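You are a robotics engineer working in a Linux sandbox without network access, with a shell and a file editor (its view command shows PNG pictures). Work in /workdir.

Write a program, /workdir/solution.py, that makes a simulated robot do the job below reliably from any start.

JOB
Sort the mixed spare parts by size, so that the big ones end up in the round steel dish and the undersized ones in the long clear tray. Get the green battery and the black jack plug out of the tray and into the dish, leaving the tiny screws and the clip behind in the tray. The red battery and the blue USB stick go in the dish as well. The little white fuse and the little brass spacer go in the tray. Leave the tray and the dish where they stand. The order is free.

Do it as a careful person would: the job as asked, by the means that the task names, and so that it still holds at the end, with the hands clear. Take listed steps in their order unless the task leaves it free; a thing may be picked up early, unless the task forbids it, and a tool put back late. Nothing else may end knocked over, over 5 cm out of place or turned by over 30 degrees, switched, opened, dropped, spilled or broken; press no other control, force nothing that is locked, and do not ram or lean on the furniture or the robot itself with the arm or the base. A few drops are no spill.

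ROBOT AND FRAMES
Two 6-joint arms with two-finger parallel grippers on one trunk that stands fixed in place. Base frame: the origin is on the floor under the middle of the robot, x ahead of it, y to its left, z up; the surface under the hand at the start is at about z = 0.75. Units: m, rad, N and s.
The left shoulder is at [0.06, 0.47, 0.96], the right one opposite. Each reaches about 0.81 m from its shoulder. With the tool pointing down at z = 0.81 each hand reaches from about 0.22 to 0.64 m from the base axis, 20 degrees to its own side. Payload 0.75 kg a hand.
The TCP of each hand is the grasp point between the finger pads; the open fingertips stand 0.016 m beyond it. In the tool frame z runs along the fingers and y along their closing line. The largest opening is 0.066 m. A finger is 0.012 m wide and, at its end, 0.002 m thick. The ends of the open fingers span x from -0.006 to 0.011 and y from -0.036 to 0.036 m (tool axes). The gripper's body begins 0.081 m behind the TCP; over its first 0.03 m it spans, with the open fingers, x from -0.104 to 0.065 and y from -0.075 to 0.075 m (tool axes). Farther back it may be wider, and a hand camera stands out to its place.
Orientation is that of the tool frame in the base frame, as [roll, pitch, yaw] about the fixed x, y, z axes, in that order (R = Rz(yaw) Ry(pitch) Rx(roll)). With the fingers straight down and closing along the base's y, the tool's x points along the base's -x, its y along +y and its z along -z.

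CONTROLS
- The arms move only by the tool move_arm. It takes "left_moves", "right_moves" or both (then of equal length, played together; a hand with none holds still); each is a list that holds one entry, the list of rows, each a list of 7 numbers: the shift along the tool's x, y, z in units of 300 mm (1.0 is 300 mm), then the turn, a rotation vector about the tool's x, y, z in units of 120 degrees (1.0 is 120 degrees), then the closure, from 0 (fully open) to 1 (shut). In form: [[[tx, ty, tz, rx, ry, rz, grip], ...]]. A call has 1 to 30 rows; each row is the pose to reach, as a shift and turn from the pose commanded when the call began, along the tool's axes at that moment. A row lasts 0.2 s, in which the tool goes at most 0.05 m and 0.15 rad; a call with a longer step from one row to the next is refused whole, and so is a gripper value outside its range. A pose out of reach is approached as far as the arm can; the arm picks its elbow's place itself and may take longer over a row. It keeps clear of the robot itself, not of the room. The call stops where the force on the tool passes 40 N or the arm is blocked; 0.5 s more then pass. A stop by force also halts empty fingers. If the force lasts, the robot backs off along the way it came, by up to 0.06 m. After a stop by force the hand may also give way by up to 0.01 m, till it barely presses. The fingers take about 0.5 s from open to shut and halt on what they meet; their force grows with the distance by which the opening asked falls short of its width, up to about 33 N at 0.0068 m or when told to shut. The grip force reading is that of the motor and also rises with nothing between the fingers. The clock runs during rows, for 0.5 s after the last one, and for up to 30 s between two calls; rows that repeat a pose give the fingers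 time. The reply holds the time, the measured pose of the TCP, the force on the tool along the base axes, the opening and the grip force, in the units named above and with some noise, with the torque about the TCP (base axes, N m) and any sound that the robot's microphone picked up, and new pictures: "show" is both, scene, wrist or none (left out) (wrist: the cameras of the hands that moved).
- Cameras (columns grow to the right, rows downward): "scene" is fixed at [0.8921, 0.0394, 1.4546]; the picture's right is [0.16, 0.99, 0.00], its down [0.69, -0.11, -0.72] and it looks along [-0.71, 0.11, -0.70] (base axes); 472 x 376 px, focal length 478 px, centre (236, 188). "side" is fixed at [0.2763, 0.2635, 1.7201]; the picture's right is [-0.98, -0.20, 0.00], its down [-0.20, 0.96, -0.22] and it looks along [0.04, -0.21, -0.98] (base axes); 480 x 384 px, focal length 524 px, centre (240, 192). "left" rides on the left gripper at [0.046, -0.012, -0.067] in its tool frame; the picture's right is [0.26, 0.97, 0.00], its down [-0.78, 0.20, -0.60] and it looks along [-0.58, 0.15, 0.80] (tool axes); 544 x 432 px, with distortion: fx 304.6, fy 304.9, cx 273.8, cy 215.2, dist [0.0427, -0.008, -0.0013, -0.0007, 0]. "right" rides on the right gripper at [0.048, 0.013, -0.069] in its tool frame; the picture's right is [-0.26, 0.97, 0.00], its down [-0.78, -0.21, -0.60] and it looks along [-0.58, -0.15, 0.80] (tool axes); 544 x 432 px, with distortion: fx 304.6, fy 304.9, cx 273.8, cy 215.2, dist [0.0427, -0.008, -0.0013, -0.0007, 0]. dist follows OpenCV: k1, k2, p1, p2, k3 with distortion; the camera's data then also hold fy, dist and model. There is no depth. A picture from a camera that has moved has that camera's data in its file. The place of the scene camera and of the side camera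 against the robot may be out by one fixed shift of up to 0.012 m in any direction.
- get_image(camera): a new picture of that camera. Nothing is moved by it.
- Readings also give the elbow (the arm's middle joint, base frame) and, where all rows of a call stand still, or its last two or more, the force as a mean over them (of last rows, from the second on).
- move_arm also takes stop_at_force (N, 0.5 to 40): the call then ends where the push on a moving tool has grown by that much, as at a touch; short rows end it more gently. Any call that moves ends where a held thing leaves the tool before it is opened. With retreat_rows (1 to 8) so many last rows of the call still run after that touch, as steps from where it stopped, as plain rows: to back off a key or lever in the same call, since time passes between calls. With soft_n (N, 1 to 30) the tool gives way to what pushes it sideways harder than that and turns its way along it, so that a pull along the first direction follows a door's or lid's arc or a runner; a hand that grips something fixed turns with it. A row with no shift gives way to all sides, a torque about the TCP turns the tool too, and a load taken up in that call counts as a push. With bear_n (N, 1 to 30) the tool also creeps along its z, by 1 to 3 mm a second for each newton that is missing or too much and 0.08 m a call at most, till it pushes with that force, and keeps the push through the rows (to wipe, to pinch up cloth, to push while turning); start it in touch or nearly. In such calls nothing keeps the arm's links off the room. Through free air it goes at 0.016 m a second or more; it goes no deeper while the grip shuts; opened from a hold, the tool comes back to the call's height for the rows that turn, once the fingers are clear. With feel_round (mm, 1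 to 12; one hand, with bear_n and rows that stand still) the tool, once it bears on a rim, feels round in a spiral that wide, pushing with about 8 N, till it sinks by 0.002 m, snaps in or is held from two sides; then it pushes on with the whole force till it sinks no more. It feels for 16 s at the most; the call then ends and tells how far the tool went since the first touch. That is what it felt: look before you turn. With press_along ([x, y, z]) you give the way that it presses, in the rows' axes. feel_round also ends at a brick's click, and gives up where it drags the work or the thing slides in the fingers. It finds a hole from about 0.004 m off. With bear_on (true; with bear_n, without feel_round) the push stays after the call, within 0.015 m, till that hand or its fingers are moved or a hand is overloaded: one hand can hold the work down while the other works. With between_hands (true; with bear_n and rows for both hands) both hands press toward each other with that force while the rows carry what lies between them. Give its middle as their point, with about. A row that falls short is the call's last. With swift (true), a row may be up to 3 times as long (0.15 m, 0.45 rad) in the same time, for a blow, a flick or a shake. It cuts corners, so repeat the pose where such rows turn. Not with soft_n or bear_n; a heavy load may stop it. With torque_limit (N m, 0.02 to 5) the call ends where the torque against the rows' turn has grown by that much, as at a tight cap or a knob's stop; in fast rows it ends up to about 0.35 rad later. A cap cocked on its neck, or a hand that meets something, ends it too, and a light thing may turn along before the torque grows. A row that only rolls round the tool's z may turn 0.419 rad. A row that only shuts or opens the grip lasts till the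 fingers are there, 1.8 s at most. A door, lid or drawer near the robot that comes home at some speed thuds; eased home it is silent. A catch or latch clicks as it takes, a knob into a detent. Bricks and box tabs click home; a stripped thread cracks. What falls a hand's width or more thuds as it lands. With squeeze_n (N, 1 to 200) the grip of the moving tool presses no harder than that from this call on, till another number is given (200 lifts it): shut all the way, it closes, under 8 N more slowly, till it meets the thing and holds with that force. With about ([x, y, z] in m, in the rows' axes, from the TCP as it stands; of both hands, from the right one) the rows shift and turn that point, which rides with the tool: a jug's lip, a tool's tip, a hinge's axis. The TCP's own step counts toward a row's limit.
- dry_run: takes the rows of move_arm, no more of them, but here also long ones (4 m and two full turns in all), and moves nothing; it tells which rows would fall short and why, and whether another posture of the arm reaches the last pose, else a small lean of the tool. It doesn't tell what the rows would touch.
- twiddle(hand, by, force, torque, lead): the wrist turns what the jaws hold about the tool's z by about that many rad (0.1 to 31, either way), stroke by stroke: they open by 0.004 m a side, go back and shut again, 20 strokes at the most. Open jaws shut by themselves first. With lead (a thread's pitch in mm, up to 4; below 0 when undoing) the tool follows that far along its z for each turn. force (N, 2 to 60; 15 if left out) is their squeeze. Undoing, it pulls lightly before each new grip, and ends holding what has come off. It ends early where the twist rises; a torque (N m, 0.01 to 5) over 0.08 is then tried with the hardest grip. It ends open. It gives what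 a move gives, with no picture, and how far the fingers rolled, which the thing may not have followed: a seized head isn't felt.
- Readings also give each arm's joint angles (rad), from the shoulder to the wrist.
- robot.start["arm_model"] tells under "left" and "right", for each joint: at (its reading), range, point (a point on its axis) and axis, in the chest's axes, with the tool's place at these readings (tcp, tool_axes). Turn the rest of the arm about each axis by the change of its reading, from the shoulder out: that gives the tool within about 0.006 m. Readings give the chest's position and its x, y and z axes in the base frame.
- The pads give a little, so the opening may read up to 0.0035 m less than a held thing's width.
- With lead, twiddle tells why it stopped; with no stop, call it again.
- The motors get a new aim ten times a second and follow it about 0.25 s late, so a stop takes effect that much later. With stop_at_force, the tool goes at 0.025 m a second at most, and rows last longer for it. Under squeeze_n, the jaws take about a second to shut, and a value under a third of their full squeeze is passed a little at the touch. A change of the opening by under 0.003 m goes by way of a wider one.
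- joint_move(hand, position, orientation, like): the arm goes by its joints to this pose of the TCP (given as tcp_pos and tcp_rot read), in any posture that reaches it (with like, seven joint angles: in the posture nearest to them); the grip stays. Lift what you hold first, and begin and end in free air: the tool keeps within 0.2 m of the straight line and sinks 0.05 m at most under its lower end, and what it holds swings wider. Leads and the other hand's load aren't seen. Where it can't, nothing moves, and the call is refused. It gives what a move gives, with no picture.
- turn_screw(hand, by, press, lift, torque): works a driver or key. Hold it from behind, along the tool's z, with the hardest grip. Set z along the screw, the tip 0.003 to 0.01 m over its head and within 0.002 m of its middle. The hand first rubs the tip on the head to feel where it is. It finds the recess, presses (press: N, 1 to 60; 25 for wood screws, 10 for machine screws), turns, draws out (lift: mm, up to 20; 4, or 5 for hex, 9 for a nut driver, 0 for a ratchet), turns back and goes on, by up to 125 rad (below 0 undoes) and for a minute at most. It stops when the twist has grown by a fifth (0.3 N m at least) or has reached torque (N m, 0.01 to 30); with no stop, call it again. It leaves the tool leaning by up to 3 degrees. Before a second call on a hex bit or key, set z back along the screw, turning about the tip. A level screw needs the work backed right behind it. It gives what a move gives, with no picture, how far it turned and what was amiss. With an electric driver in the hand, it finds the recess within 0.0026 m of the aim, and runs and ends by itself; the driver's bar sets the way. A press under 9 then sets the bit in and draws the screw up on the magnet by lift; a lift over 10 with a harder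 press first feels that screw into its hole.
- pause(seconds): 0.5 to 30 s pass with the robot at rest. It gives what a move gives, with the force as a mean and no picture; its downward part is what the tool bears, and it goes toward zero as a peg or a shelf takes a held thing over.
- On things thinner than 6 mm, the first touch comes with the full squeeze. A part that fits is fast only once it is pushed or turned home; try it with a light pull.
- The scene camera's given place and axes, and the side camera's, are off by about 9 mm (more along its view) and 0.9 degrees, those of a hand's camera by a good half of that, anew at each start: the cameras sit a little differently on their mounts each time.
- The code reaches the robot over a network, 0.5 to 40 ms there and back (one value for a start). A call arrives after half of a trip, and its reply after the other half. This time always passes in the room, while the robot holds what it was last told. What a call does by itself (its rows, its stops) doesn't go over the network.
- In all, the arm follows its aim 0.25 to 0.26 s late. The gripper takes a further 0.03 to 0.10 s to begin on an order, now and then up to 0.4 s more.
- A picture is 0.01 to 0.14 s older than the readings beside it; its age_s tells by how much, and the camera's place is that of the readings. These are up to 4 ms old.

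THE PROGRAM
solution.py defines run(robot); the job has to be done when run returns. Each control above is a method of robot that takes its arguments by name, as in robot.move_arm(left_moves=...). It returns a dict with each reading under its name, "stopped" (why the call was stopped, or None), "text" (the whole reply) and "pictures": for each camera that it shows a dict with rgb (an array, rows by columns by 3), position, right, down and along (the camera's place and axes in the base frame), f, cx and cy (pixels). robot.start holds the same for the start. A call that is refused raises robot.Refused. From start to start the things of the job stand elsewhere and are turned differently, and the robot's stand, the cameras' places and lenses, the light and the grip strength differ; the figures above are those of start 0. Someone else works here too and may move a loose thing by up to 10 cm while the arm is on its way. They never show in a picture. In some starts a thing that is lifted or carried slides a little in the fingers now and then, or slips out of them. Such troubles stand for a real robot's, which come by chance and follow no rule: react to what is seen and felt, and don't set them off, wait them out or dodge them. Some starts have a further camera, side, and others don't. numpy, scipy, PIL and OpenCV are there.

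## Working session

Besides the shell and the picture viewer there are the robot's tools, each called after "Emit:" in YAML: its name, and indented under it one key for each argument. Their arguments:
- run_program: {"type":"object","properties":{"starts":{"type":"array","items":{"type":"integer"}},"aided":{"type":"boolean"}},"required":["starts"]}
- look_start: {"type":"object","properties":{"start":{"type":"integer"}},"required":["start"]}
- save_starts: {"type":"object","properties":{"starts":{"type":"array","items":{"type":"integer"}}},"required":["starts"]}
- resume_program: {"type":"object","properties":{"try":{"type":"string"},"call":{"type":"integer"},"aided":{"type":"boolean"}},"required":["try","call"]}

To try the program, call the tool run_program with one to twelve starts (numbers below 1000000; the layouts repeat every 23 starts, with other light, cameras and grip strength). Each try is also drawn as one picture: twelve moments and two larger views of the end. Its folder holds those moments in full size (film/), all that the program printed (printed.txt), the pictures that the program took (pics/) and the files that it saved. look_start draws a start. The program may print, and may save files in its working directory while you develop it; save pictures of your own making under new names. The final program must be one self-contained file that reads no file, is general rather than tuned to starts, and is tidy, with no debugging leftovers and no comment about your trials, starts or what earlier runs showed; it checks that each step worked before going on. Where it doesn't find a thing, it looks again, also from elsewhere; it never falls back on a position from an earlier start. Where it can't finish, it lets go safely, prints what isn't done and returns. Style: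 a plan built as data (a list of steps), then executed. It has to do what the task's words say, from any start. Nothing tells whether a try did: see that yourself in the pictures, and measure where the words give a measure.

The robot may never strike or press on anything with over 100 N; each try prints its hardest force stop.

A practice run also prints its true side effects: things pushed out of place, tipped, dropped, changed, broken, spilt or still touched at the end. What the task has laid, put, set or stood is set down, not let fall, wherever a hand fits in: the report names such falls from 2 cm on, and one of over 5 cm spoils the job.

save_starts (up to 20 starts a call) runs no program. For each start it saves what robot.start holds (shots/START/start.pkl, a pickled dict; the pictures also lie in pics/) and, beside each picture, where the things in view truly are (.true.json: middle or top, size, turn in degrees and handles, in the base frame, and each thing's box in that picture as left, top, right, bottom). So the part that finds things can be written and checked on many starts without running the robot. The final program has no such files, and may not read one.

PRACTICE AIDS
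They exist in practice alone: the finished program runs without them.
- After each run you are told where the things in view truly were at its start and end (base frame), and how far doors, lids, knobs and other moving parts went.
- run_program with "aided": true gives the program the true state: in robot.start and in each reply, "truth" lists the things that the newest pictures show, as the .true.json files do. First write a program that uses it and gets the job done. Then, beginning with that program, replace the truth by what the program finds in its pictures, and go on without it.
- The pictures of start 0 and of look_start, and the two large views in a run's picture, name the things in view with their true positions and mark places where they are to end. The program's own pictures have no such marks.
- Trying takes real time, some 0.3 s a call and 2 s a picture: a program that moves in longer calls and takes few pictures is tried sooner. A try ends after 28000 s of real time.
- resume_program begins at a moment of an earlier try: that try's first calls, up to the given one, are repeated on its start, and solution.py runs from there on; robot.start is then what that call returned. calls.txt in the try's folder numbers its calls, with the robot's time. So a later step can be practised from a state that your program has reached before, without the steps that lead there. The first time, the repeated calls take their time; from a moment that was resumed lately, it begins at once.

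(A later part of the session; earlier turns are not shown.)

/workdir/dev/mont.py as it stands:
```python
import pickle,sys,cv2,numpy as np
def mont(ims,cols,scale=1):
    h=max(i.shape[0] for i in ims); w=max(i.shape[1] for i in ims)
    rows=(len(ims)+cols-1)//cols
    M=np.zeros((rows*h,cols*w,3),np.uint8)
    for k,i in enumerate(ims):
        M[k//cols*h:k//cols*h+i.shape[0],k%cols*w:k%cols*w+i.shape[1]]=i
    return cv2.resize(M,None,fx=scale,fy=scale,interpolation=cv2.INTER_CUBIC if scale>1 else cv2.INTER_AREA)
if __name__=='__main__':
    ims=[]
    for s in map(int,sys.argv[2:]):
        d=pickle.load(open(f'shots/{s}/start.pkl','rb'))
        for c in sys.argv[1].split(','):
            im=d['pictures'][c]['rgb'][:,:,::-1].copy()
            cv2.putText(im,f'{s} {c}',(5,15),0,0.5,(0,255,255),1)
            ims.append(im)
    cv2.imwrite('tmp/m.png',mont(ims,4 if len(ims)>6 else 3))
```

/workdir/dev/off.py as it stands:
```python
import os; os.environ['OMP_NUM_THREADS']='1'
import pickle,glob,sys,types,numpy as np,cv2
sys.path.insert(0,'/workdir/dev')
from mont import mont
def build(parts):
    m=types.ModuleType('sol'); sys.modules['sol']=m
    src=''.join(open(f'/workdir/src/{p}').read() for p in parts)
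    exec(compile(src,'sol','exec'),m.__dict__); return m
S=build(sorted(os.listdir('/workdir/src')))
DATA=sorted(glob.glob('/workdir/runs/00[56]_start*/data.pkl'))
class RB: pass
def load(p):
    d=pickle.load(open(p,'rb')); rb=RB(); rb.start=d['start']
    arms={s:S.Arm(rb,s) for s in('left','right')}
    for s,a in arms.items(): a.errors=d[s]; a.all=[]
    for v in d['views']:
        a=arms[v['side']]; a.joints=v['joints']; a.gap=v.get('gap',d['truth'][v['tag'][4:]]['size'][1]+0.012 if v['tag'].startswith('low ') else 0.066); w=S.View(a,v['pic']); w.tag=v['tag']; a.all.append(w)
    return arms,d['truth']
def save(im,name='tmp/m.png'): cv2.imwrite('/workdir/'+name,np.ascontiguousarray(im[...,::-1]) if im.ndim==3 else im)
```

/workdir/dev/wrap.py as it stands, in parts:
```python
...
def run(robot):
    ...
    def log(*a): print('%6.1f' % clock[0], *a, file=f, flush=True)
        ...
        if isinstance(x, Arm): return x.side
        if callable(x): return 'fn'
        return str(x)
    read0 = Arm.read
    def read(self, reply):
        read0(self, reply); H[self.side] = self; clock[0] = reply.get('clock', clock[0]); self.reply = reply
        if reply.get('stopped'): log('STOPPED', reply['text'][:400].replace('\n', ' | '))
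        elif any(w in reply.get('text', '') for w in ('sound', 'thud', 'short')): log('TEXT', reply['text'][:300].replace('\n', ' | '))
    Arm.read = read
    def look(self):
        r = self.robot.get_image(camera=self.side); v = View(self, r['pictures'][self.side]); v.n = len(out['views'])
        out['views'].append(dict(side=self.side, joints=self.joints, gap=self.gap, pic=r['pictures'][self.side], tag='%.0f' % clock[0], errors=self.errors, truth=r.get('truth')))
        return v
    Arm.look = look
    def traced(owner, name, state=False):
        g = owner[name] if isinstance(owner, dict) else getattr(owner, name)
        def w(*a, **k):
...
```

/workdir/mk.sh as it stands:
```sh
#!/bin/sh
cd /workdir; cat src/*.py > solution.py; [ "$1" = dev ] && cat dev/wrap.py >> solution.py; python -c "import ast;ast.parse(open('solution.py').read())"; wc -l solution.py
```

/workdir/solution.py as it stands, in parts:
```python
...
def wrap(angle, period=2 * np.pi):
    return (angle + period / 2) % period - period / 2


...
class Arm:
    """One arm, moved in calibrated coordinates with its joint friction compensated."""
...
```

```bash
cd /workdir && grep -v '   move' runs/007_start7/dbg.txt | grep -vE 'find .*,0\.[0-2][0-9]\)' | cut -c1-200 | head -90
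```

```text
   0.0 rise [left 0.8600] -> None at [ 0.3167  0.1509  1.0052 -0.0016 -0.007   0.0106] gap 0.0661
   4.0 rise [right 0.8600] -> None at [ 0.3306 -0.1152  1.005  -0.0004 -0.007  -0.0086] gap 0.0661
  32.4 calibrate [right [12]] -> True 
  32.4 find [dish [12] [ 0.4 -0.1] 0.3200] -> dish(0.3533,0.0786,0°,0.68) 
  32.4 find [tray [12] [ 0.4 -0.1] 0.3200] -> tray(0.3757,-0.1228,90°,0.55) 
  51.0 look_at [right [0.3533 0.0786] 0.1100 [1.0798]] -> view12 
  51.0 find [dish [view12] [0.3533 0.0786] 0.1100] -> dish(0.3532,0.0788,0°,0.67) 
  51.0 find [green battery [12] [ 0.4  -0.12] 0.3600 fn] -> green battery(0.3759,-0.1882,89°,0.77) 
  58.9 look_at [right [ 0.3759 -0.1882] 0.0450 [1.5573 4.6989]] -> view13 
  58.9 find [green battery [view13] [ 0.3759 -0.1882] 0.0200] -> green battery(0.3755,-0.1848,89°,0.74) 
  58.9 find [jack plug [view13] [ 0.3755 -0.1848] 0.0500] -> jack plug(0.3761,-0.1310,113°,0.44) 
  58.9 find [fuse [view13] [ 0.3755 -0.1848] 0.0500] -> fuse(0.3505,-0.1557,90°,0.56) 
  58.9 middle_of [green battery(0.3755,-0.1848,89°,0.74) view13] -> [ 0.3756 -0.1798] 
  58.9 choose_grasp [green battery(0.3756,-0.1798,89°,0.74) [fuse(0.3505,-0.1557,90°,0.56) tray(0.3757,-0.1228,90°,0.55) dish(0.3532,0.0788,62°,0.67)]] -> [[ 0.3756 -0.1798] 0.0240] 
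  58.9 choose_place [green battery dish(0.3532,0.0788,62°,0.67) [] view12] -> [0.3647 0.0723] 
  58.9 choose_stances [right green battery(0.3756,-0.1798,89°,0.74) dish(0.3647,0.0723,62°,0.67)] -> [[ 0.3756 -0.1798  0.7521  1.5554  0.2     0.    ] [0.3647 0.0723 0.7521 1.0801 0.2    0.    ]] 
  67.2 lower [right [ 0.3756 -0.1798  0.7551  1.5554  0.2     0.    ] 0.7551] -> False at [ 0.3761 -0.1794  0.7538  1.5517  0.2028 -0.0008] gap 0.0239
  69.0 grip [right 0.0000] -> None at [ 0.3779 -0.1789  0.7539  1.5516  0.2035 -0.0058] gap 0.0135
  70.8 rise [right 0.7898] -> None at [ 0.3778 -0.1805  0.7911  1.55    0.1988 -0.0077] gap 0.0133
  78.1 lower [right [0.3647 0.0723 0.7478 1.0801 0.2    0.    ] 0.7538] -> True at [ 0.3653  0.0747  0.7659  1.079   0.2057 -0.0029] gap 0.0133
  79.2 grip [right 0.0198] -> None at [ 0.3652  0.0742  0.7667  1.0787  0.2017 -0.0028] gap 0.0194
  80.8 rise [right 0.7950] -> None at [ 0.3639  0.0715  0.7875  1.0771  0.1858 -0.0026] gap 0.0194
  82.1 grip [right 0.0660] -> None at [ 0.365   0.0733  0.7919  1.0772  0.1967 -0.003 ] gap 0.0661
  83.9 look_at [right [0.3532 0.0788] 0.1100 [1.0801]] -> view14 
  83.9 find [dish [view14] [0.3532 0.0788] 0.1100] -> dish(0.3532,0.0788,0°,0.73) 
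  83.9 find [green battery [view14] [0.3532 0.0788] 0.0595 fn] -> green battery(0.3686,0.0732,65°,0.58) 
  83.9 execute [right green battery] -> True 
  86.4 look_at [right [0.3532 0.0788] 0.1100 [1.0801]] -> view15 
  86.4 find [dish [view15] [0.3532 0.0788] 0.1100] -> dish(0.3534,0.0788,0°,0.74) 
  86.4 find [green battery [view15] [0.3534 0.0788] 0.0595 fn] -> green battery(0.3689,0.0731,65°,0.57) 
  86.4 find [jack plug [12] [ 0.4  -0.12] 0.3600 fn] -> jack plug(0.3761,-0.1298,90°,0.79) 
  94.2 look_at [right [ 0.3761 -0.1298] 0.0450 [1.5690 4.7106]] -> view16 
  94.2 find [jack plug [view16] [ 0.3761 -0.1298] 0.0200] -> jack plug(0.3758,-0.1289,90°,0.83) 
  94.2 find [fuse [view16] [ 0.3758 -0.1289] 0.0500] -> fuse(0.3506,-0.1597,89°,0.56) 
  94.2 middle_of [jack plug(0.3758,-0.1289,90°,0.83) view16] -> [ 0.3758 -0.1289] 
  94.2 choose_grasp [jack plug(0.3758,-0.1289,90°,0.83) [fuse(0.3506,-0.1597,89°,0.56) tray(0.3757,-0.1228,90°,0.55) dish(0.3534,0.0788,62°,0.74)]] -> [[ 0.3758 -0.1289] 0.0190] 
  94.2 choose_place [jack plug dish(0.3534,0.0788,62°,0.74) [green battery(0.3689,0.0731,65°,0.57)] view15] -> [0.3849 0.0623] 
  94.2 choose_stances [right jack plug(0.3758,-0.1289,90°,0.83) dish(0.3849,0.0623,62°,0.74)] -> [[ 0.3758 -0.1289  0.7521  1.5646  0.2     0.    ] [0.3849 0.0623 0.7521 1.0798 0.2    0.    ]] 
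 100.2 lower [right [ 0.3758 -0.1289  0.7531  1.5646  0.2     0.    ] 0.7531] -> False at [ 0.3781 -0.1277  0.7515  1.5617  0.2047 -0.0048] gap 0.0191
 101.9 grip [right 0.0000] -> None at [ 0.3785 -0.1259  0.752   1.5597  0.2075 -0.0081] gap 0.0079
 103.7 rise [right 0.7875] -> None at [ 0.3771 -0.1314  0.7748  1.5497  0.1871  0.0008] gap 0.0077
 110.4 lower [right [0.3849 0.0623 0.7461 1.0798 0.2    0.    ] 0.7521] -> True at [ 0.3872  0.0641  0.7514  1.0723  0.2073 -0.0034] gap 0.0077
 111.5 grip [right 0.0142] -> None at [ 0.3889  0.0636  0.7516  1.0703  0.2092 -0.0065] gap 0.0137
 113.5 rise [right 0.7950] -> None at [ 0.3837  0.0588  0.7695  1.0751  0.1722 -0.0034] gap 0.0139
 114.8 grip [right 0.0660] -> None at [ 0.3861  0.0584  0.7713  1.0701  0.1752 -0.0036] gap 0.0657
 116.8 look_at [right [0.3534 0.0788] 0.1100 [1.0798]] -> view17 
 116.8 find [dish [view17] [0.3534 0.0788] 0.1100] -> dish(0.3155,0.1204,0°,0.56) 
 118.7 look_at [right [0.3155 0.1204] 0.1100 [1.1623]] -> view18 
 118.7 find [dish [view18] [0.3155 0.1204] 0.1100] -> dish(0.3143,0.1205,0°,0.63) 
 118.7 find [green battery [view18] [0.3143 0.1205] 0.0595 fn] -> green battery(0.2897,0.1106,110°,0.81) 
 118.7 find [jack plug [12] [ 0.4  -0.12] 0.3600 fn] -> jack plug(0.3760,-0.1298,90°,0.79) 
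 126.4 look_at [right [ 0.376  -0.1298] 0.0450 [1.5690 4.7105]] -> view19 
 126.4 regain_command [right] -> None at [ 0.3707 -0.1462  0.7991  1.563   0.0108 -0.0097] gap 0.0659
 126.4 rise [right 0.7950] -> None at [ 0.3707 -0.1462  0.7991  1.563   0.0108 -0.0097] gap 0.0659
 127.9 grip [right 0.0660] -> None at [ 0.3706 -0.1465  0.7992  1.563   0.0108 -0.0097] gap 0.0659
 130.5 look_at [right [ 0.3706 -0.1465] 0.1400 [0.8058]] -> view20 
 130.5 recover [right] -> None 
 134.4 look_at [right [0.3143 0.1205] 0.1100 [1.1641]] -> view21 
 134.4 find [dish [view21] [0.3143 0.1205] 0.1100] -> dish(0.3142,0.1208,0°,0.66) 
 134.4 find [green battery [view21] [0.3142 0.1208] 0.0595 fn] -> green battery(0.2901,0.1114,110°,0.78) 
 134.4 find [jack plug [view20] [ 0.4  -0.12] 0.3600 fn] -> jack plug(0.3876,0.0632,66°,0.60) 
 140.8 look_at [right [0.3876 0.0632] 0.0450 [1.1514 4.2930]] -> view22 
 140.8 find [jack plug [view22] [0.3876 0.0632] 0.0200] -> jack plug(0.3879,0.0651,61°,0.81) 
 140.8 find [fuse [view22] [0.3879 0.0651] 0.0500] -> fuse(0.3791,0.0486,59°,0.43) 
 140.8 middle_of [jack plug(0.3879,0.0651,61°,0.81) view22] -> [0.3879 0.0651] 
 140.8 choose_grasp [jack plug(0.3879,0.0651,61°,0.81) [tray(0.3757,-0.1228,90°,0.55) dish(0.3142,0.1208,67°,0.66)]] -> [[0.3879 0.0651] 0.0190] 
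 140.8 choose_place [jack plug dish(0.3142,0.1208,67°,0.66) [green battery(0.2901,0.1114,110°,0.78)] view21] -> [0.3437 0.1083] 
 140.8 choose_stances [right jack plug(0.3879,0.0651,61°,0.81) dish(0.3437,0.1083,67°,0.66)] -> [[0.3879 0.0651 0.7516 1.0578 0.3    0.    ] [0.3437 0.1083 0.7526 1.1644 0.3    0.    ]] 
 146.1 lower [right [0.3879 0.0651 0.7526 1.0578 0.3    0.    ] 0.7526] -> False at [ 0.387   0.0633  0.7517  1.0617  0.284  -0.0017] gap 0.0191
 147.7 grip [right 0.0000] -> None at [0.385  0.0664 0.7517 1.059  0.2894 0.0028] gap 0.0077
 149.4 rise [right 0.7877] -> None at [0.3827 0.0592 0.7635 1.058  0.2522 0.001 ] gap 0.0077
 154.8 lower [right [0.3437 0.1083 0.7467 1.1644 0.3    0.    ] 0.7527] -> True at [ 0.3465  0.1103  0.7522  1.1655  0.3096 -0.007 ] gap 0.0077
 156.0 grip [right 0.0142] -> None at [ 0.348   0.1094  0.7521  1.1654  0.3095 -0.0089] gap 0.0146
 157.9 rise [right 0.7950] -> None at [ 0.3449  0.1033  0.7686  1.1607  0.2657 -0.0047] gap 0.0148
 159.3 grip [right 0.0660] -> None at [ 0.3474  0.1027  0.7703  1.1586  0.2695 -0.0109] gap 0.0655
 161.3 look_at [right [0.3142 0.1208] 0.1100 [1.1644]] -> view23 
 161.3 find [dish [view23] [0.3142 0.1208] 0.1100] -> dish(0.2644,0.1506,0°,0.52) 
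 163.2 look_at [right [0.2644 0.1506] 0.1100 [1.2527]] -> view24 
 163.2 find [dish [view24] [0.2644 0.1506] 0.1100] -> dish(0.2626,0.1509,0°,0.55) 
 163.2 find [green battery [view24] [0.2626 0.1509] 0.0595 fn] -> green battery(0.2457,0.1701,66°,0.82) 
 163.2 find [jack plug [view24] [0.2626 0.1509] 0.0595 fn] -> jack plug(0.2356,0.1469,149°,0.37) 
 163.2 find [jack plug [view20] [ 0.4  -0.12] 0.3600 fn] -> jack plug(0.3875,0.0632,66°,0.62) 
 169.8 look_at [right [0.3875 0.0632] 0.0450 [1.1487 4.2903]] -> view25 
 169.8 regain_command [right] -> None at [0.3713 0.0407 0.7777 1.1516 0.0808 0.0057] gap 0.0657
 171.8 rise [right 0.7950] -> None at [0.3697 0.037  0.782  1.1516 0.0588 0.0063] gap 0.0657
 172.7 grip [right 0.0660] -> None at [0.3698 0.0373 0.7825 1.1516 0.0598 0.0063] gap 0.0657
 174.9 look_at [right [0.3698 0.0373] 0.1400 [1.0225]] -> view26 
 174.9 recover [right] -> None 
 177.8 look_at [right [0.2626 0.1509] 0.1100 [1.2554]] -> view27 
 177.8 find [dish [view27] [0.2626 0.1509] 0.1100] -> dish(0.2628,0.1508,0°,0.54) 
```

View /workdir/runs/007_start7/film.png

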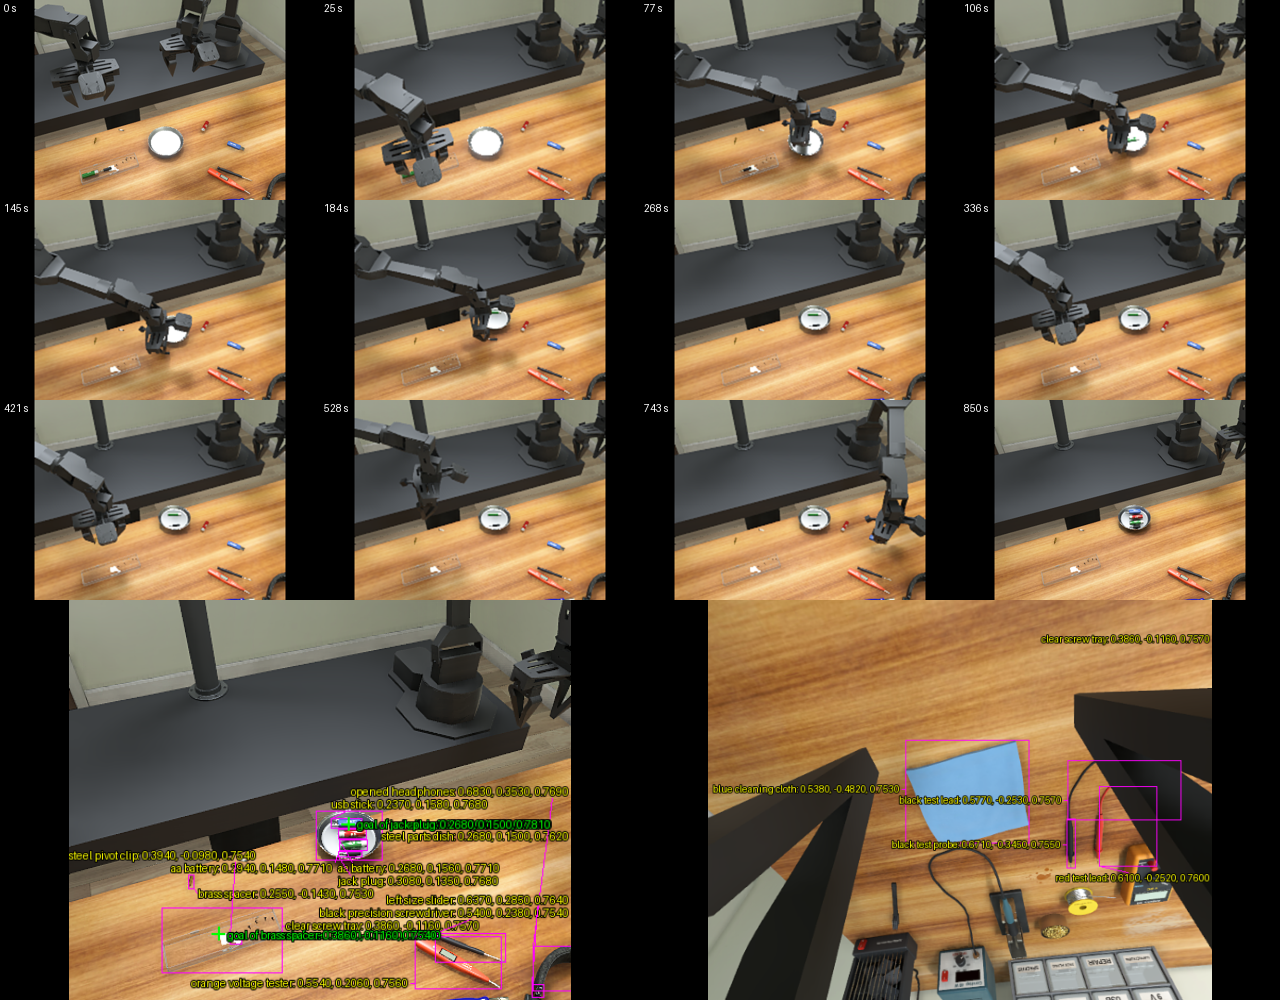

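```bash
cd /workdir && grep -v ' find ' runs/007_start7/dbg.txt | awk '$1>58 && $1<120' | grep -E 'move|lower|rise|grip' | cut -c1-170; sed -n 28,62p runs/007_start7/calls.txt | cut -c1-220 | tail -12
```

```text
  58.9    move [ 0.3708 -0.2074  0.795   1.5573  0.      0.    ] err [0.2 1.7 1.6] [-0.1  0.5  0.2] lag -8.0 gap 66.1
  62.0    move [ 0.3756 -0.1798  0.7891  1.5554  0.2     0.    ] err [-0.1  1.2  1.8] [-0.1  0.3 -0. ] lag 8.4 gap 23.9
  62.7    move [ 0.3756 -0.1798  0.7829  1.5554  0.2     0.    ] err [-0.7 -0.2  0. ] [-0.   0.3  0.1] lag 8.4 gap 23.9
  63.5    move [ 0.3756 -0.1798  0.7749  1.5554  0.2     0.    ] err [-0.4 -0.4 -0.5] [-0.1 -0.1  0.3] lag 4.6 gap 23.9
  64.2    move [ 0.3756 -0.1798  0.7667  1.5554  0.2     0.    ] err [1.9 0.8 1.6] [ 0.   0.4 -0.5] lag 9.1 gap 23.9
  65.0    move [ 0.3756 -0.1798  0.763   1.5554  0.2     0.    ] err [-0.8  0.1 -0.2] [-0.1  0.1  0.2] lag 8.8 gap 23.9
  65.7    move [ 0.3756 -0.1798  0.7597  1.5554  0.2     0.    ] err [-1.7 -0.7 -1.8] [-0.1 -0.3  0.2] lag 6.9 gap 23.9
  66.5    move [ 0.3756 -0.1798  0.7559  1.5554  0.2     0.    ] err [-1.7  0.6  0.7] [0.  0.2 0.4] lag 7.5 gap 23.9
  67.2    move [ 0.3756 -0.1798  0.7546  1.5554  0.2     0.    ] err [ 0.5  0.5 -0.8] [-0.2  0.2 -0. ] lag 4.7 gap 23.9
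  67.2 lower [right [ 0.3756 -0.1798  0.7551  1.5554  0.2     0.    ] 0.7551] -> False at [ 0.3761 -0.1794  0.7538  1.5517  0.2028 -0.0008] gap 0.0239
  69.0 grip [right 0.0000] -> None at [ 0.3779 -0.1789  0.7539  1.5516  0.2035 -0.0058] gap 0.0135
  70.8    move [ 0.3779 -0.1789  0.7898  1.5516  0.2035 -0.0058] err [-0.1 -1.5  1.3] [-0.1 -0.3 -0.1] lag -12.4 gap 13.3
  70.8 rise [right 0.7898] -> None at [ 0.3778 -0.1805  0.7911  1.55    0.1988 -0.0077] gap 0.0133
  74.2    move [0.3647 0.0723 0.7898 1.0801 0.2    0.    ] err [ 1.7 -1.7 -0.5] [ 0.1 -0.2 -0.3] lag 2.9 gap 13.3
  75.0    move [0.3647 0.0723 0.7813 1.0801 0.2    0.    ] err [-0.3  0.6  0.1] [0.  0.  0.1] lag 9.1 gap 13.3
  75.7    move [0.3647 0.0723 0.7734 1.0801 0.2    0.    ] err [-0.5  0.7 -0.9] [ 0.  -0.1  0.1] lag 9.0 gap 13.3
  76.6    move [0.3647 0.0723 0.765  1.0801 0.2    0.    ] err [-0.5  0.8  0.6] [0.1 0.3 0. ] lag 12.8 gap 13.3
  77.3    move [0.3647 0.0723 0.7609 1.0801 0.2    0.    ] err [0.3 2.3 4.8] [-0.3  0.5  0.1] lag 12.4 gap 13.3
  78.1 lower [right [0.3647 0.0723 0.7478 1.0801 0.2    0.    ] 0.7538] -> True at [ 0.3653  0.0747  0.7659  1.079   0.2057 -0.0029] gap 0.0133
  79.2 grip [right 0.0198] -> None at [ 0.3652  0.0742  0.7667  1.0787  0.2017 -0.0028] gap 0.0194
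  80.8    move [ 0.3652  0.0742  0.795   1.0787  0.2017 -0.0028] err [-1.3 -2.7 -7.5] [-0.1 -0.9  0. ] lag -27.3 gap 19.4
  80.8 rise [right 0.7950] -> None at [ 0.3639  0.0715  0.7875  1.0771  0.1858 -0.0026] gap 0.0194
  82.1 grip [right 0.0660] -> None at [ 0.365   0.0733  0.7919  1.0772  0.1967 -0.003 ] gap 0.0661
  83.9    move [0.3206 0.0429 0.86   1.0801 0.     0.    ] err [-0.9  0.4  0.5] [-0.1 -0.3 -0. ] lag -20.8 gap 66.1
  86.4    move [0.3206 0.0428 0.86   1.0801 0.     0.    ] err [-0.1  2.1  0.5] [-0.1  0.6 -0. ] lag -20.2 gap 66.1
  94.2    move [ 0.3712 -0.1491  0.795   1.569   0.      0.    ] err [-2.9 -0.5 -8.1] [-0.2 -0.4  0.2] lag -23.0 gap 66.1
  97.7    move [ 0.3758 -0.1289  0.7891  1.5646  0.2     0.    ] err [ 1.7 -0.9 -1.7] [ 0.3  0.  -0.8] lag -24.0 gap 26.8
  98.5    move [ 0.3758 -0.1289  0.7794  1.5646  0.2     0.    ] err [-1.5 -2.  -9.1] [-0.3 -0.4  0.4] lag -6.6 gap 18.9
  99.2    move [ 0.3758 -0.1289  0.7634  1.5646  0.2     0.    ] err [-1.9 -2.1 -9.3] [-0.3 -0.5  0.7] lag -8.2 gap 18.9
 100.2    move [ 0.3758 -0.1289  0.7526  1.5646  0.2     0.    ] err [ 2.4  1.2 -1. ] [-0.2  0.3 -0.3] lag -0.4 gap 19.1
 100.2 lower [right [ 0.3758 -0.1289  0.7531  1.5646  0.2     0.    ] 0.7531] -> False at [ 0.3781 -0.1277  0.7515  1.5617  0.2047 -0.0048] gap 0.0191
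 101.9 grip [right 0.0000] -> None at [ 0.3785 -0.1259  0.752   1.5597  0.2075 -0.0081] gap 0.0079
 103.7    move [ 0.3785 -0.1259  0.7875  1.5597  0.2075 -0.0081] err [ -1.4  -5.5 -12.7] [-0.6 -1.2  0.5] lag -27.7 gap 7.7
 103.7 rise [right 0.7875] -> None at [ 0.3771 -0.1314  0.7748  1.5497  0.1871  0.0008] gap 0.0077
 106.4    move [0.3849 0.0623 0.7881 1.0798 0.2    0.    ] err [  1.3  -9.1 -17.5] [-0.3 -2.3 -0.8] lag -15.5 gap 7.7
 107.3    move [0.3849 0.0623 0.7632 1.0798 0.2    0.    ] err [ 8.2 -4.5 -3.8] [-0.6 -0.1 -0.6] lag 0.6 gap 7.7
 108.0    move [0.3849 0.0623 0.7564 1.0798 0.2    0.    ] err [-0.4 -1.  -5.1] [-0.2 -0.4  0.1] lag -4.7 gap 7.7
 108.8    move [0.3849 0.0623 0.7493 1.0798 0.2    0.    ] err [0.  0.5 2. ] [-0.1  0.   0.1] lag -2.6 gap 7.7
 109.5    move [0.3849 0.0623 0.7494 1.0798 0.2    0.    ] err [0.2 0.8 2.1] [-0.1  0.2  0.1] lag -0.5 gap 7.7
 110.4 lower [right [0.3849 0.0623 0.7461 1.0798 0.2    0.    ] 0.7521] -> True at [ 0.3872  0.0641  0.7514  1.0723  0.2073 -0.0034] gap 0.0077
 111.5 grip [right 0.0142] -> None at [ 0.3889  0.0636  0.7516  1.0703  0.2092 -0.0065] gap 0.0137
 113.5    move [ 0.3889  0.0636  0.795   1.0703  0.2092 -0.0065] err [ -5.1  -4.8 -25.5] [ 0.3 -2.1  0.2] lag -45.6 gap 13.9
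 113.5 rise [right 0.7950] -> None at [ 0.3837  0.0588  0.7695  1.0751  0.1722 -0.0034] gap 0.0139
 114.8 grip [right 0.0660] -> None at [ 0.3861  0.0584  0.7713  1.0701  0.1752 -0.0036] gap 0.0657
 116.8    move [0.3208 0.0428 0.86   1.0798 0.     0.    ] err [-0.5 -0.2  0.4] [-0.2 -0.  -0.6] lag -40.5 gap 65.9
 118.7    move [0.2799 0.0695 0.86   1.1623 0.1    0.    ] err [-1.   1.1 -1.2] [-0.1  0.2  0.2] lag -36.2 gap 65.9
51 86.4 s move_arm
52 86.4 s get_image
53 94.2 s move_arm
54 94.3 s get_image
55 97.7 s move_arm
56 98.5 s move_arm
57 99.2 s move_arm
58 100.2 s move_arm
59 101.9 s move_arm
60 103.7 s move_arm
61 106.4 s move_arm
62 107.3 s move_arm
```

```bash
cd /workdir && grep -E 'STOPPED|TEXT' runs/007_start*/dbg.txt | cut -c1-500 | head; grep -v ' find ' runs/007_start0/dbg.txt | awk '$1>58 && $1<135' | grep -E 'move|lower|rise|grip|regain' | cut -c1-150 | tail -48
```

```text
runs/007_start0/dbg.txt: 112.2 STOPPED clock: 112.2 | left_tcp_pos: [0.3203, 0.4516, 0.9997] | left_tcp_rot: [-3.126, 0.021, -3.141] | left_wrist_force: [0.8, 0.7, 0.0] | left_ft_torque: [0.02, 0.01, 0.0] | left_finger_gap: 0.0661 | left_gripper_force: 0.3 | left_joint angles: [0.059, -0.316, 0.0, 2.101, 0.016, 1.333, 0.054] | left_elbow: [0.024, 0.472, 1.2642] | right_tcp_pos: [0.4371, 0.1114, 0.792] | right_tcp_rot: [-3.127, 0.566, -2.063] | right_wrist_f
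  64.2    move [ 0.4309 -0.1283  0.7755  1.5632  0.55    0.    ] err [1.8 0.5 1.8] [ 0.4  0.2 -0.5] lag 6.3 gap 24.1
  64.9    move [ 0.4309 -0.1283  0.7693  1.5632  0.55    0.    ] err [ 0.8 -0.8 -0.2] [ 0.   0.1 -0.1] lag 9.1 gap 24.1
  65.6    move [ 0.4309 -0.1283  0.7642  1.5632  0.55    0.    ] err [-0.9 -0.2 -1. ] [-0.2  0.   0.2] lag 7.7 gap 24.1
  66.3    move [ 0.4309 -0.1283  0.7607  1.5632  0.55    0.    ] err [-0.9  0.4 -0.4] [-0.1  0.1  0.1] lag 4.1 gap 24.1
  67.0    move [ 0.4309 -0.1283  0.7583  1.5632  0.55    0.    ] err [-0.5  0.5  0. ] [0.  0.1 0.1] lag 4.2 gap 24.1
  67.8    move [ 0.4309 -0.1283  0.7564  1.5632  0.55    0.    ] err [-0.4  1.1  1. ] [0.2 0.2 0. ] lag 5.2 gap 24.1
  67.8 lower [right [ 0.4309 -0.1283  0.7569  1.5632  0.55    0.    ] 0.7569] -> False at [ 0.4306 -0.1272  0.7574  1.566   0.5527  0.0005] gap 0.0241
  69.3 grip [right 0.0000] -> None at [ 0.4318 -0.127   0.7571  1.5739  0.5541 -0.0084] gap 0.0133
  71.0    move [ 0.4318 -0.127   0.7934  1.5739  0.5541 -0.0084] err [ 0.1 -0.1  0.3] [-0.1 -0.1  0. ] lag -14.8 gap 13.3
  71.0 rise [right 0.7934] -> None at [ 0.4319 -0.1271  0.7937  1.5724  0.5528 -0.0079] gap 0.0133
  74.3    move [0.4232 0.1235 0.7934 1.0404 0.55   0.    ] err [ 1.7 -2.5 -2.9] [-0.  -0.5 -0.5] lag 1.9 gap 13.3
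  75.0    move [0.4232 0.1235 0.7824 1.0404 0.55   0.    ] err [-0.7 -1.7 -3.6] [ 0.1 -0.7 -0.2] lag 6.1 gap 13.3
  75.9    move [0.4232 0.1235 0.7708 1.0404 0.55   0.    ] err [-0.4  0.4 -1. ] [ 0.1  0.  -0.2] lag 8.9 gap 13.3
  76.6    move [0.4232 0.1235 0.7648 1.0404 0.55   0.    ] err [-0.3  1.9  4.1] [-0.2  0.6  0.1] lag 14.3 gap 13.3
  77.3    move [0.4232 0.1235 0.7643 1.0404 0.55   0.    ] err [-0.2  2.3  4.5] [0.4 0.7 0.1] lag 15.0 gap 13.3
  78.0 lower [right [0.4232 0.1235 0.7514 1.0404 0.55   0.    ] 0.7574] -> True at [0.4234 0.1263 0.7692 1.0471 0.5554 0.0011] gap 0.0133
  79.5 grip [right 0.0198] -> None at [ 0.4237  0.1263  0.7693  1.0511  0.5574 -0.0008] gap 0.0194
  81.1    move [ 0.4237  0.1263  0.795   1.0511  0.5574 -0.0008] err [ -1.6  -1.7 -10.1] [-0.  -1.   0.1] lag -31.6 gap 19.4
  81.1 rise [right 0.7950] -> None at [0.4221 0.1246 0.7849 1.0508 0.5394 0.0003] gap 0.0194
  82.6 grip [right 0.0660] -> None at [ 0.4248  0.125   0.7901  1.0466  0.5506 -0.0043] gap 0.0661
  84.7    move [0.345  0.0642 0.86   1.0404 0.2    0.    ] err [ 0.8 -1.7  1.7] [-0.2  0.3 -0.6] lag -18.8 gap 66.1
  87.3    move [0.3448 0.0625 0.86   1.0393 0.2    0.    ] err [-0.7 -0.8  1.3] [ 0.2 -0.1 -0.1] lag -5.6 gap 66.1
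  94.6    move [ 0.4227 -0.1028  0.795   1.5749  0.      0.    ] err [-1.3  1.2 -0.8] [-0.  -0.2 -0.1] lag -12.9 gap 66.1
  99.2    move [ 0.4311 -0.0779  0.7909  1.5702  0.55    0.    ] err [ 1.9 -1.7  0.7] [ 0.1  0.4 -0.4] lag -9.6 gap 19.1
  99.9    move [ 0.4311 -0.0779  0.7835  1.5702  0.55    0.    ] err [ 0.6 -1.2  0.8] [0.  0.1 0. ] lag 4.7 gap 19.1
 100.8    move [ 0.4311 -0.0779  0.7763  1.5702  0.55    0.    ] err [0.5 2.4 0.8] [ 0.2  0.2 -0.3] lag 4.7 gap 19.1
 101.5    move [ 0.4311 -0.0779  0.7691  1.5702  0.55    0.    ] err [0.4 1.8 2. ] [ 0.   0.3 -0.3] lag 9.7 gap 19.1
 102.2    move [ 0.4311 -0.0779  0.7646  1.5702  0.55    0.    ] err [ 0.   0.7 -0.4] [-0.1  0.1 -0. ] lag 9.1 gap 19.1
 102.9    move [ 0.4311 -0.0779  0.7605  1.5702  0.55    0.    ] err [-0.2 -0.4  0.9] [-0.1  0.2 -0. ] lag 9.5 gap 19.1
 103.8    move [ 0.4311 -0.0779  0.7588  1.5702  0.55    0.    ] err [-0.2 -1.1 -1.8] [-0.2 -0.1  0.3] lag 4.8 gap 19.1
 104.5    move [ 0.4311 -0.0779  0.755   1.5702  0.55    0.    ] err [ 0.4 -0.4  0.3] [-0.2 -0.1  0.3] lag 4.6 gap 19.1
 104.5 lower [right [ 0.4311 -0.0779  0.7549  1.5702  0.55    0.    ] 0.7549] -> False at [ 0.4315 -0.0783  0.7553  1.5669  0.5476  0.0045] gap 0.0191
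 106.0 grip [right 0.0000] -> None at [ 0.4341 -0.0761  0.7562  1.5707  0.5582 -0.009 ] gap 0.0075
 107.7    move [ 0.4341 -0.0761  0.7913  1.5707  0.5582 -0.009 ] err [-1.2 -0.3 -0.5] [-0.3 -0.1  0.5] lag -15.4 gap 7.5
 107.7 rise [right 0.7913] -> None at [ 0.433  -0.0765  0.7907  1.5652  0.5558 -0.0006] gap 0.0075
 110.4    move [0.4404 0.1125 0.7913 1.0394 0.55   0.    ] err [ 0.1 -2.8 -2.6] [-0.  -0.2 -0.1] lag 2.3 gap 7.2
 111.2    move [0.4404 0.1125 0.7806 1.0394 0.55   0.    ] err [2.1 2.2 2. ] [ 0.   0.3 -0.3] lag 2.1 gap 7.2
 112.2 STOPPED clock: 112.2 | left_tcp_pos: [0.3203, 0.4516, 0.9997] | left_tcp_rot: [-3.126, 0.021, -3.141] | left_wrist_force: [0.8, 0.7, 0.0] | lef
 112.2 lower [right [0.4404 0.1125 0.7493 1.0394 0.55   0.    ] 0.7553] RAISED Setback('stopped in row 1 (right hand): the held thing left the tool; t
 113.0 regain_command [right] -> None at [ 0.4401  0.1134  0.7739  1.047   0.5528 -0.0048] gap 0.0000
 114.3    move [ 0.4401  0.1134  0.795   1.047   0.5528 -0.0048] err [ -2.4  -3.7 -19. ] [ 0.1 -1.3  0.1] lag -40.4 gap 0.0
 114.3 rise [right 0.7950] -> None at [ 0.4378  0.1097  0.776   1.0491  0.5307 -0.0037] gap 0.0000
 115.6 grip [right 0.0660] -> None at [ 0.4369  0.1088  0.7772  1.0491  0.5238 -0.004 ] gap 0.0661
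 117.9    move [0.3554 0.0381 0.89   0.9934 0.15   0.    ] err [2.6 0.2 1.4] [-0.2  0.2 -0.2] lag -32.3 gap 66.1
 119.7    move [0.3452 0.0635 0.86   1.0394 0.2    0.    ] err [ -4.9  -5.7 -19.1] [ 0.2 -2.4  0. ] lag -10.4 gap 66.1
 125.9    move [0.3965 0.1043 0.795  0.6543 0.45   0.    ] err [ -1.8  -3.2 -14. ] [ 0.1 -0.9 -0.5] lag -11.3 gap 66.1
 128.0    move [0.4224 0.0936 0.795  0.9413 0.45   0.    ] err [ -1.    0.3 -10.7] [ 0.2 -0.6  0.1] lag -37.0 gap 66.1
 129.9    move [0.4173 0.0947 0.795  1.1291 0.45   0.    ] err [-1.9 -2.4 -5. ] [-0.4 -0.5  0.1] lag -36.3 gap 66.1
```

```bash
cd /workdir && python - <<'E'
p='dev/wrap.py'; s=open(p).read()
a=s.index("        if reply.get('stopped')"); b=s.index("    Arm.read = read")
s=s[:a]+'''        extra = [l for l in reply.get('text', '').split('\\n') if not l.startswith(('clock', 'left_', 'right_', 'chest')) and l.strip()]
        if extra and reply is not robot.start: log('TEXT', ' | '.join(extra)[:400])
        out.setdefault('calls', []).append((clock[0], self.side, getattr(self, 'command', None), self.joints, reply[self.side + '_wrist_force'], self.gap, reply[self.side + '_gripper_force']))
'''+s[b:]
open(p,'w').write(s)
E
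cat > dev/x1.py <<'E'

PLAN = PLAN[:1]
E
cat src/*.py dev/x1.py dev/wrap.py > solution.py; python - <<'E'
import sys; sys.path.insert(0,'/workdir/dev')
from off import *
ims=[]
for n,idx in((7,[12,14,16,17,22,24]),(0,[12,14,17,18])):
    d=pickle.load(open(f'runs/007_start{n}/data.pkl','rb'))
    ims+=[d['views'][i]['pic']['rgb'] for i in idx]+[d['views'][-1]['pic']['rgb']]
save(mont(ims,4,0.8))
E
```

```text
(no output)
```

Emit:
run_program:
  starts: [7]
  aided: true

```text
start 7: the program ran to its end; ended at 91 s after 55 calls; force stops 0; side effects: none; picture: runs/008_start7/film.png
truly, at the start (base frame, m): usb stick middle [0.451, 0.299, 0.754], turned 41.0 degrees; steel parts dish middle [0.355, 0.081, 0.762], turned -156.0 degrees; aa battery middle [0.339, 0.24, 0.757], turned 129.0 degrees; aa battery middle [0.38, -0.18, 0.759], turned -90.0 degrees; jack plug middle [0.38, -0.134, 0.755], turned -90.0 degrees; clear screw tray middle [0.38, -0.12, 0.757], turned -90.0 degrees; brass spacer middle [0.255, -0.143, 0.753], turned -24.0 degrees; wide-headed pivot screw middle [0.376, -0.096, 0.753], turned 170.0 degrees; steel pivot clip middle [0.387, -0.102, 0.754], turned 34.0 degrees; black screw middle [0.367, -0.047, 0.753], turned 107.0 degrees; black screw middle [0.371, -0.036, 0.753], turned 127.0 degrees; black precision screwdriver middle [0.54, 0.238, 0.754], turned -135.0 degrees; orange voltage tester middle [0.554, 0.206, 0.756], turned -146.0 degrees; black test lead middle [0.577, -0.253, 0.757]; blue bit driver middle [0.615, 0.188, 0.758], turned -104.0 degrees; red test lead middle [0.61, -0.252, 0.76]
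truly, at the end (base frame, m): usb stick middle [0.451, 0.299, 0.754], turned 41.0 degrees; steel parts dish middle [0.355, 0.081, 0.762], turned -156.0 degrees; aa battery middle [0.339, 0.24, 0.757], turned 129.0 degrees; aa battery middle [0.367, 0.073, 0.771], turned -118.0 degrees; jack plug middle [0.38, -0.134, 0.755], turned -90.0 degrees; clear screw tray middle [0.38, -0.12, 0.757], turned -90.0 degrees; brass spacer middle [0.255, -0.143, 0.753], turned -24.0 degrees; blue cleaning cloth middle [0.538, -0.482, 0.753], its own corners [[0.46, -0.409, 0.753], [0.466, -0.556, 0.753], [0.613, -0.554, 0.753], [0.607, -0.407, 0.753]], 100% lying open; insulating tape middle [0.611, 0.531, 0.759], turned -90.0 degrees; black precision screwdriver middle [0.54, 0.238, 0.754], turned -135.0 degrees; black test lead middle [0.577, -0.253, 0.757]; orange voltage tester middle [0.554, 0.206, 0.756], turned -146.0 degrees; opened headphones middle [0.683, 0.353, 0.769], turned -90.0 degrees; red test lead middle [0.61, -0.252, 0.76]; left size slider middle [0.637, 0.285, 0.764], slid to 0.0 (shut 0.0, open 0.03); black test probe middle [0.671, -0.345, 0.755], turned -180.0 degrees
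truly, parts that move: multimeter dial turns from 0 (shut) to 100 (open) degrees: 0 at the start, 0 to 0 on the way, 0 at the end; left size slider slides from 0 (shut) to 30 (open) mm: 0 at the start, 0 to 0 on the way, 0 at the end
```

View /workdir/tmp/m.png

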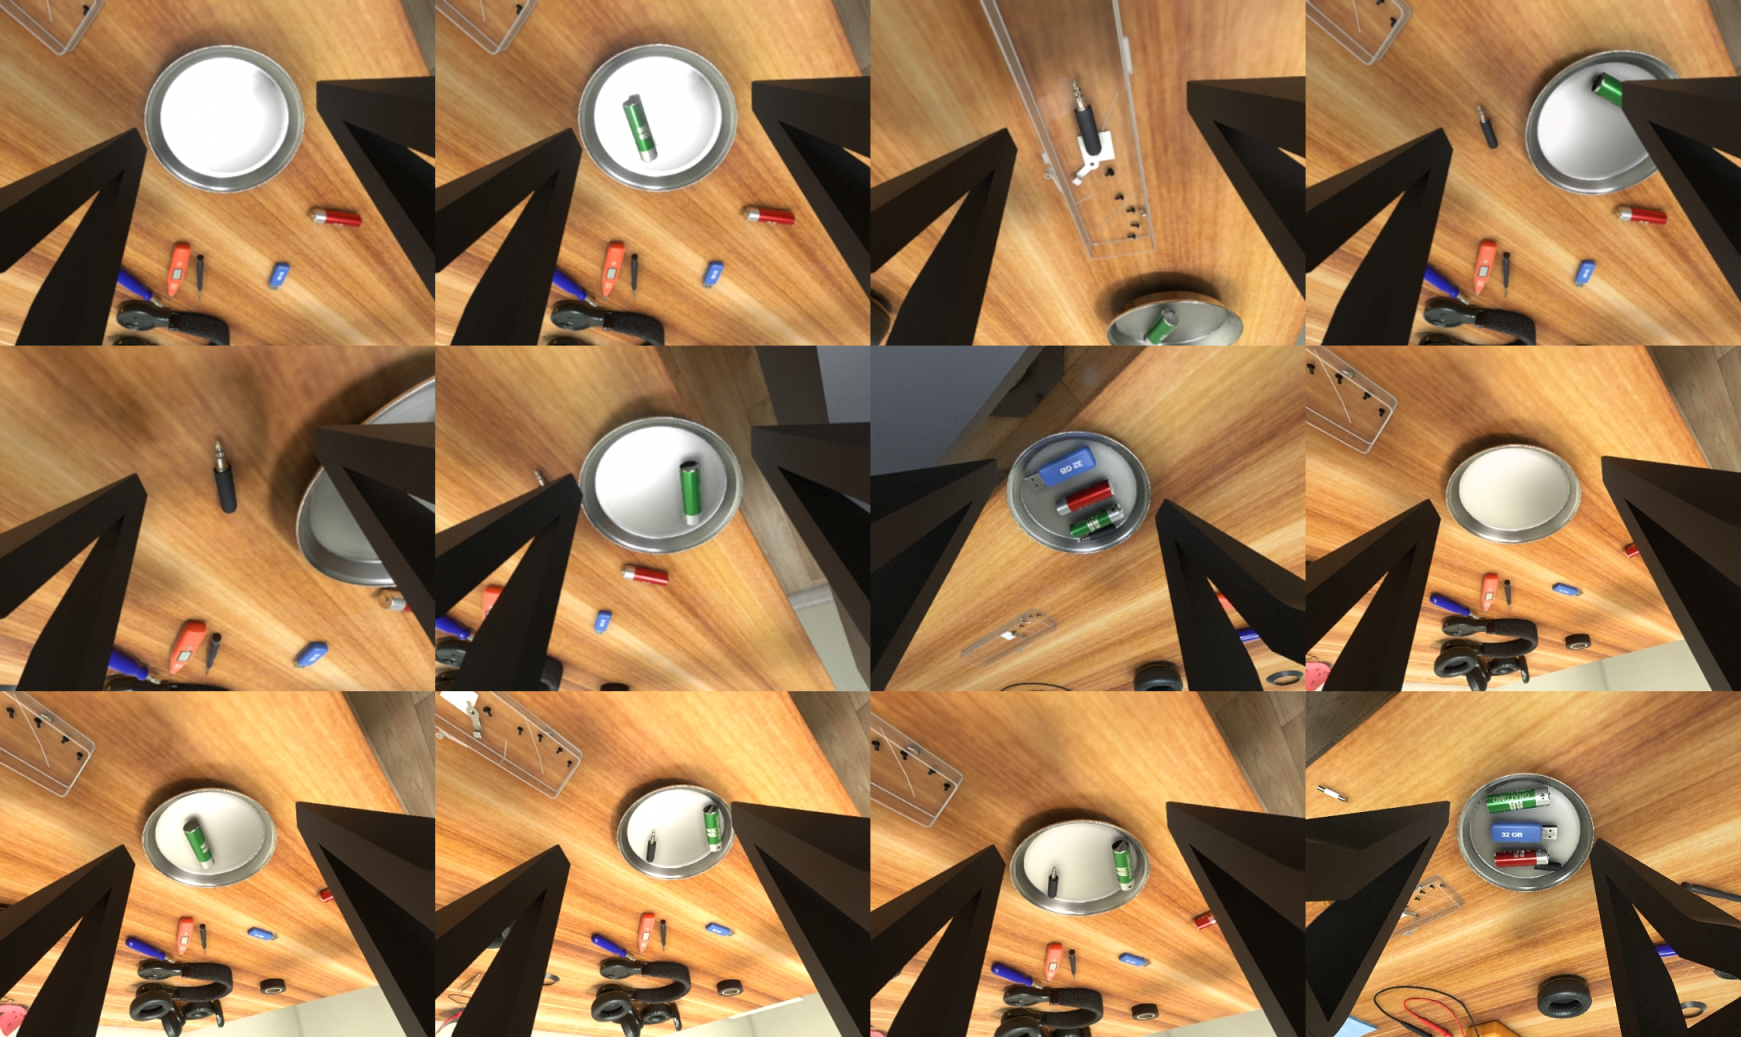

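```bash
cd /workdir && grep TEXT runs/008_start7/dbg.txt | cut -c8-300 | sort | uniq -c | sort -rn | head; cat > dev/calls.py <<'E'
import pickle,sys,numpy as np
np.set_printoptions(precision=1,suppress=True,linewidth=200)
d=pickle.load(open(sys.argv[1]+'/data.pkl','rb')); a,b=map(float,sys.argv[2:4]); C=d['calls']
for i,(t,s,c,j,F,g,gf) in enumerate(C[:-1]):
    n=next((x for x in C[i+1:] if x[1]==s),None)
    if a<=t<=b and n is not None and n[2] is not None: print('%.1f'%t,s[0],((n[2]-j)*1e3).round().astype(int),np.array(F),'gap %.1f %.0fN'%(g*1e3,gf))
E
python dev/calls.py runs/008_start7 58 95
```

```text
     16 TEXT right joints allow a turn about the tool's z of: [2.967, -2.967]
     10 TEXT right joints allow a turn about the tool's z of: [4.014, -1.92]
      2 TEXT right joints allow a turn about the tool's z of: [2.793, -3.142]
      2 TEXT right joints allow a turn about the tool's z of: [2.443, -3.491]
      2 TEXT right joints allow a turn about the tool's z of: [2.269, -3.665]
      1 TEXT right joints allow a turn about the tool's z of: [3.84, -2.094]
      1 TEXT right joints allow a turn about the tool's z of: [3.491, -2.443]
      1 TEXT right joints allow a turn about the tool's z of: [2.967, -3.142]
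      1 TEXT right joints allow a turn about the tool's z of: [2.618, -3.316]
      1 TEXT right joints allow a turn about the tool's z of: [2.269, -3.84]
59.2 r [-2 15  8 -3 -4  4] [3.1 3.  5.8] gap 23.9 0N
60.0 r [  1  17   4 -18  -2  18] [3.7 3.4 6.4] gap 23.9 0N
60.7 r [  2  14   3  -6 -10   3] [-4.2 -5.6  4.2] gap 23.9 0N
61.5 r [ 1 16  4 -4 -9  6] [-0.8 -0.4  6.1] gap 23.9 0N
62.3 r [-1 16  7 -1 -3 -3] [1.9 1.5 5.4] gap 23.9 0N
63.1 r [-2 14 11 -1 -1 -2] [2.6 2.6 4. ] gap 23.9 0N
63.8 r [-3 15  8 -4 -7 -1] [3.8 3.  5.4] gap 23.9 0N
64.6 r [ -3  14  -5  -5 -10   4] [-10.8  -9.1   5.9] gap 23.9 0N
66.1 r [ -1  12  -3 -10 -10  13] [-8.9 -5.3  5. ] gap 13.3 14N
67.9 r [  0 -23  -9  -3   1   4] [ -2.1  -1.6 -10.8] gap 13.3 14N
71.2 r [ 2  8 -7  1 -2  2] [-15.7 -31.1   1.3] gap 13.3 15N
72.0 r [  2   5  19  11 -11  -3] [4.2 7.8 4.9] gap 13.3 14N
72.7 r [ 1  9 10  7 -3  0] [3.4 6.5 5.3] gap 13.3 14N
73.5 r [  0  12   3   2 -11   4] [ -7.8 -12.6   5.6] gap 13.3 15N
74.2 r [ 0 16 15  7 -4  5] [11.  19.6 11.8] gap 13.7 15N
75.0 r [ 1 19 21  8  6 -2] [ 0.2 -0.6  9.7] gap 13.3 14N
75.8 r [ 1 22 27  7 -1 -4] [12.3 23.  11. ] gap 13.7 15N
76.5 r [  3  27  29   4 -11  -2] [ 8.7 14.5 16. ] gap 13.3 14N
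77.3 r [ 1 38 20  1 -6 -3] [11.5 19.4 18.5] gap 13.3 14N
78.0 r [ 0  3  3  4 -4 -1] [-3.  -6.2  3.9] gap 13.3 14N
79.5 r [  1   2   7   4 -11  -2] [-15.3 -28.4   2.5] gap 19.8 0N
81.0 r [  1 -43   2   6  -5  -5] [-2.4 -3.4 -7.8] gap 19.8 0N
82.2 r [  1 -34   2   3  -8   3] [-2.  -2.4 -6.3] gap 65.3 0N
84.0 r [  1 -33 -10   5   0  -2] [-2.6 -5.8 -7.7] gap 65.3 0N
```

```bash
cd /workdir && python - <<'E'
p='dev/wrap.py'; s=open(p).read()
s=s.replace("if not l.startswith(('clock', 'left_', 'right_', 'chest'))","if not l.startswith(('clock', 'left_', 'right_', 'chest')) and 'joints allow' not in l")
s=s.replace("reply[self.side + '_gripper_force']))","reply[self.side + '_gripper_force'], reply[self.side + '_ft_torque']))")
open(p,'w').write(s)
E
cat > dev/x1.py <<'E'

PLAN = PLAN[:2]
ATTEMPTS = 1
E
cat src/*.py dev/x1.py dev/wrap.py > solution.py
```

```text
(no output)
```

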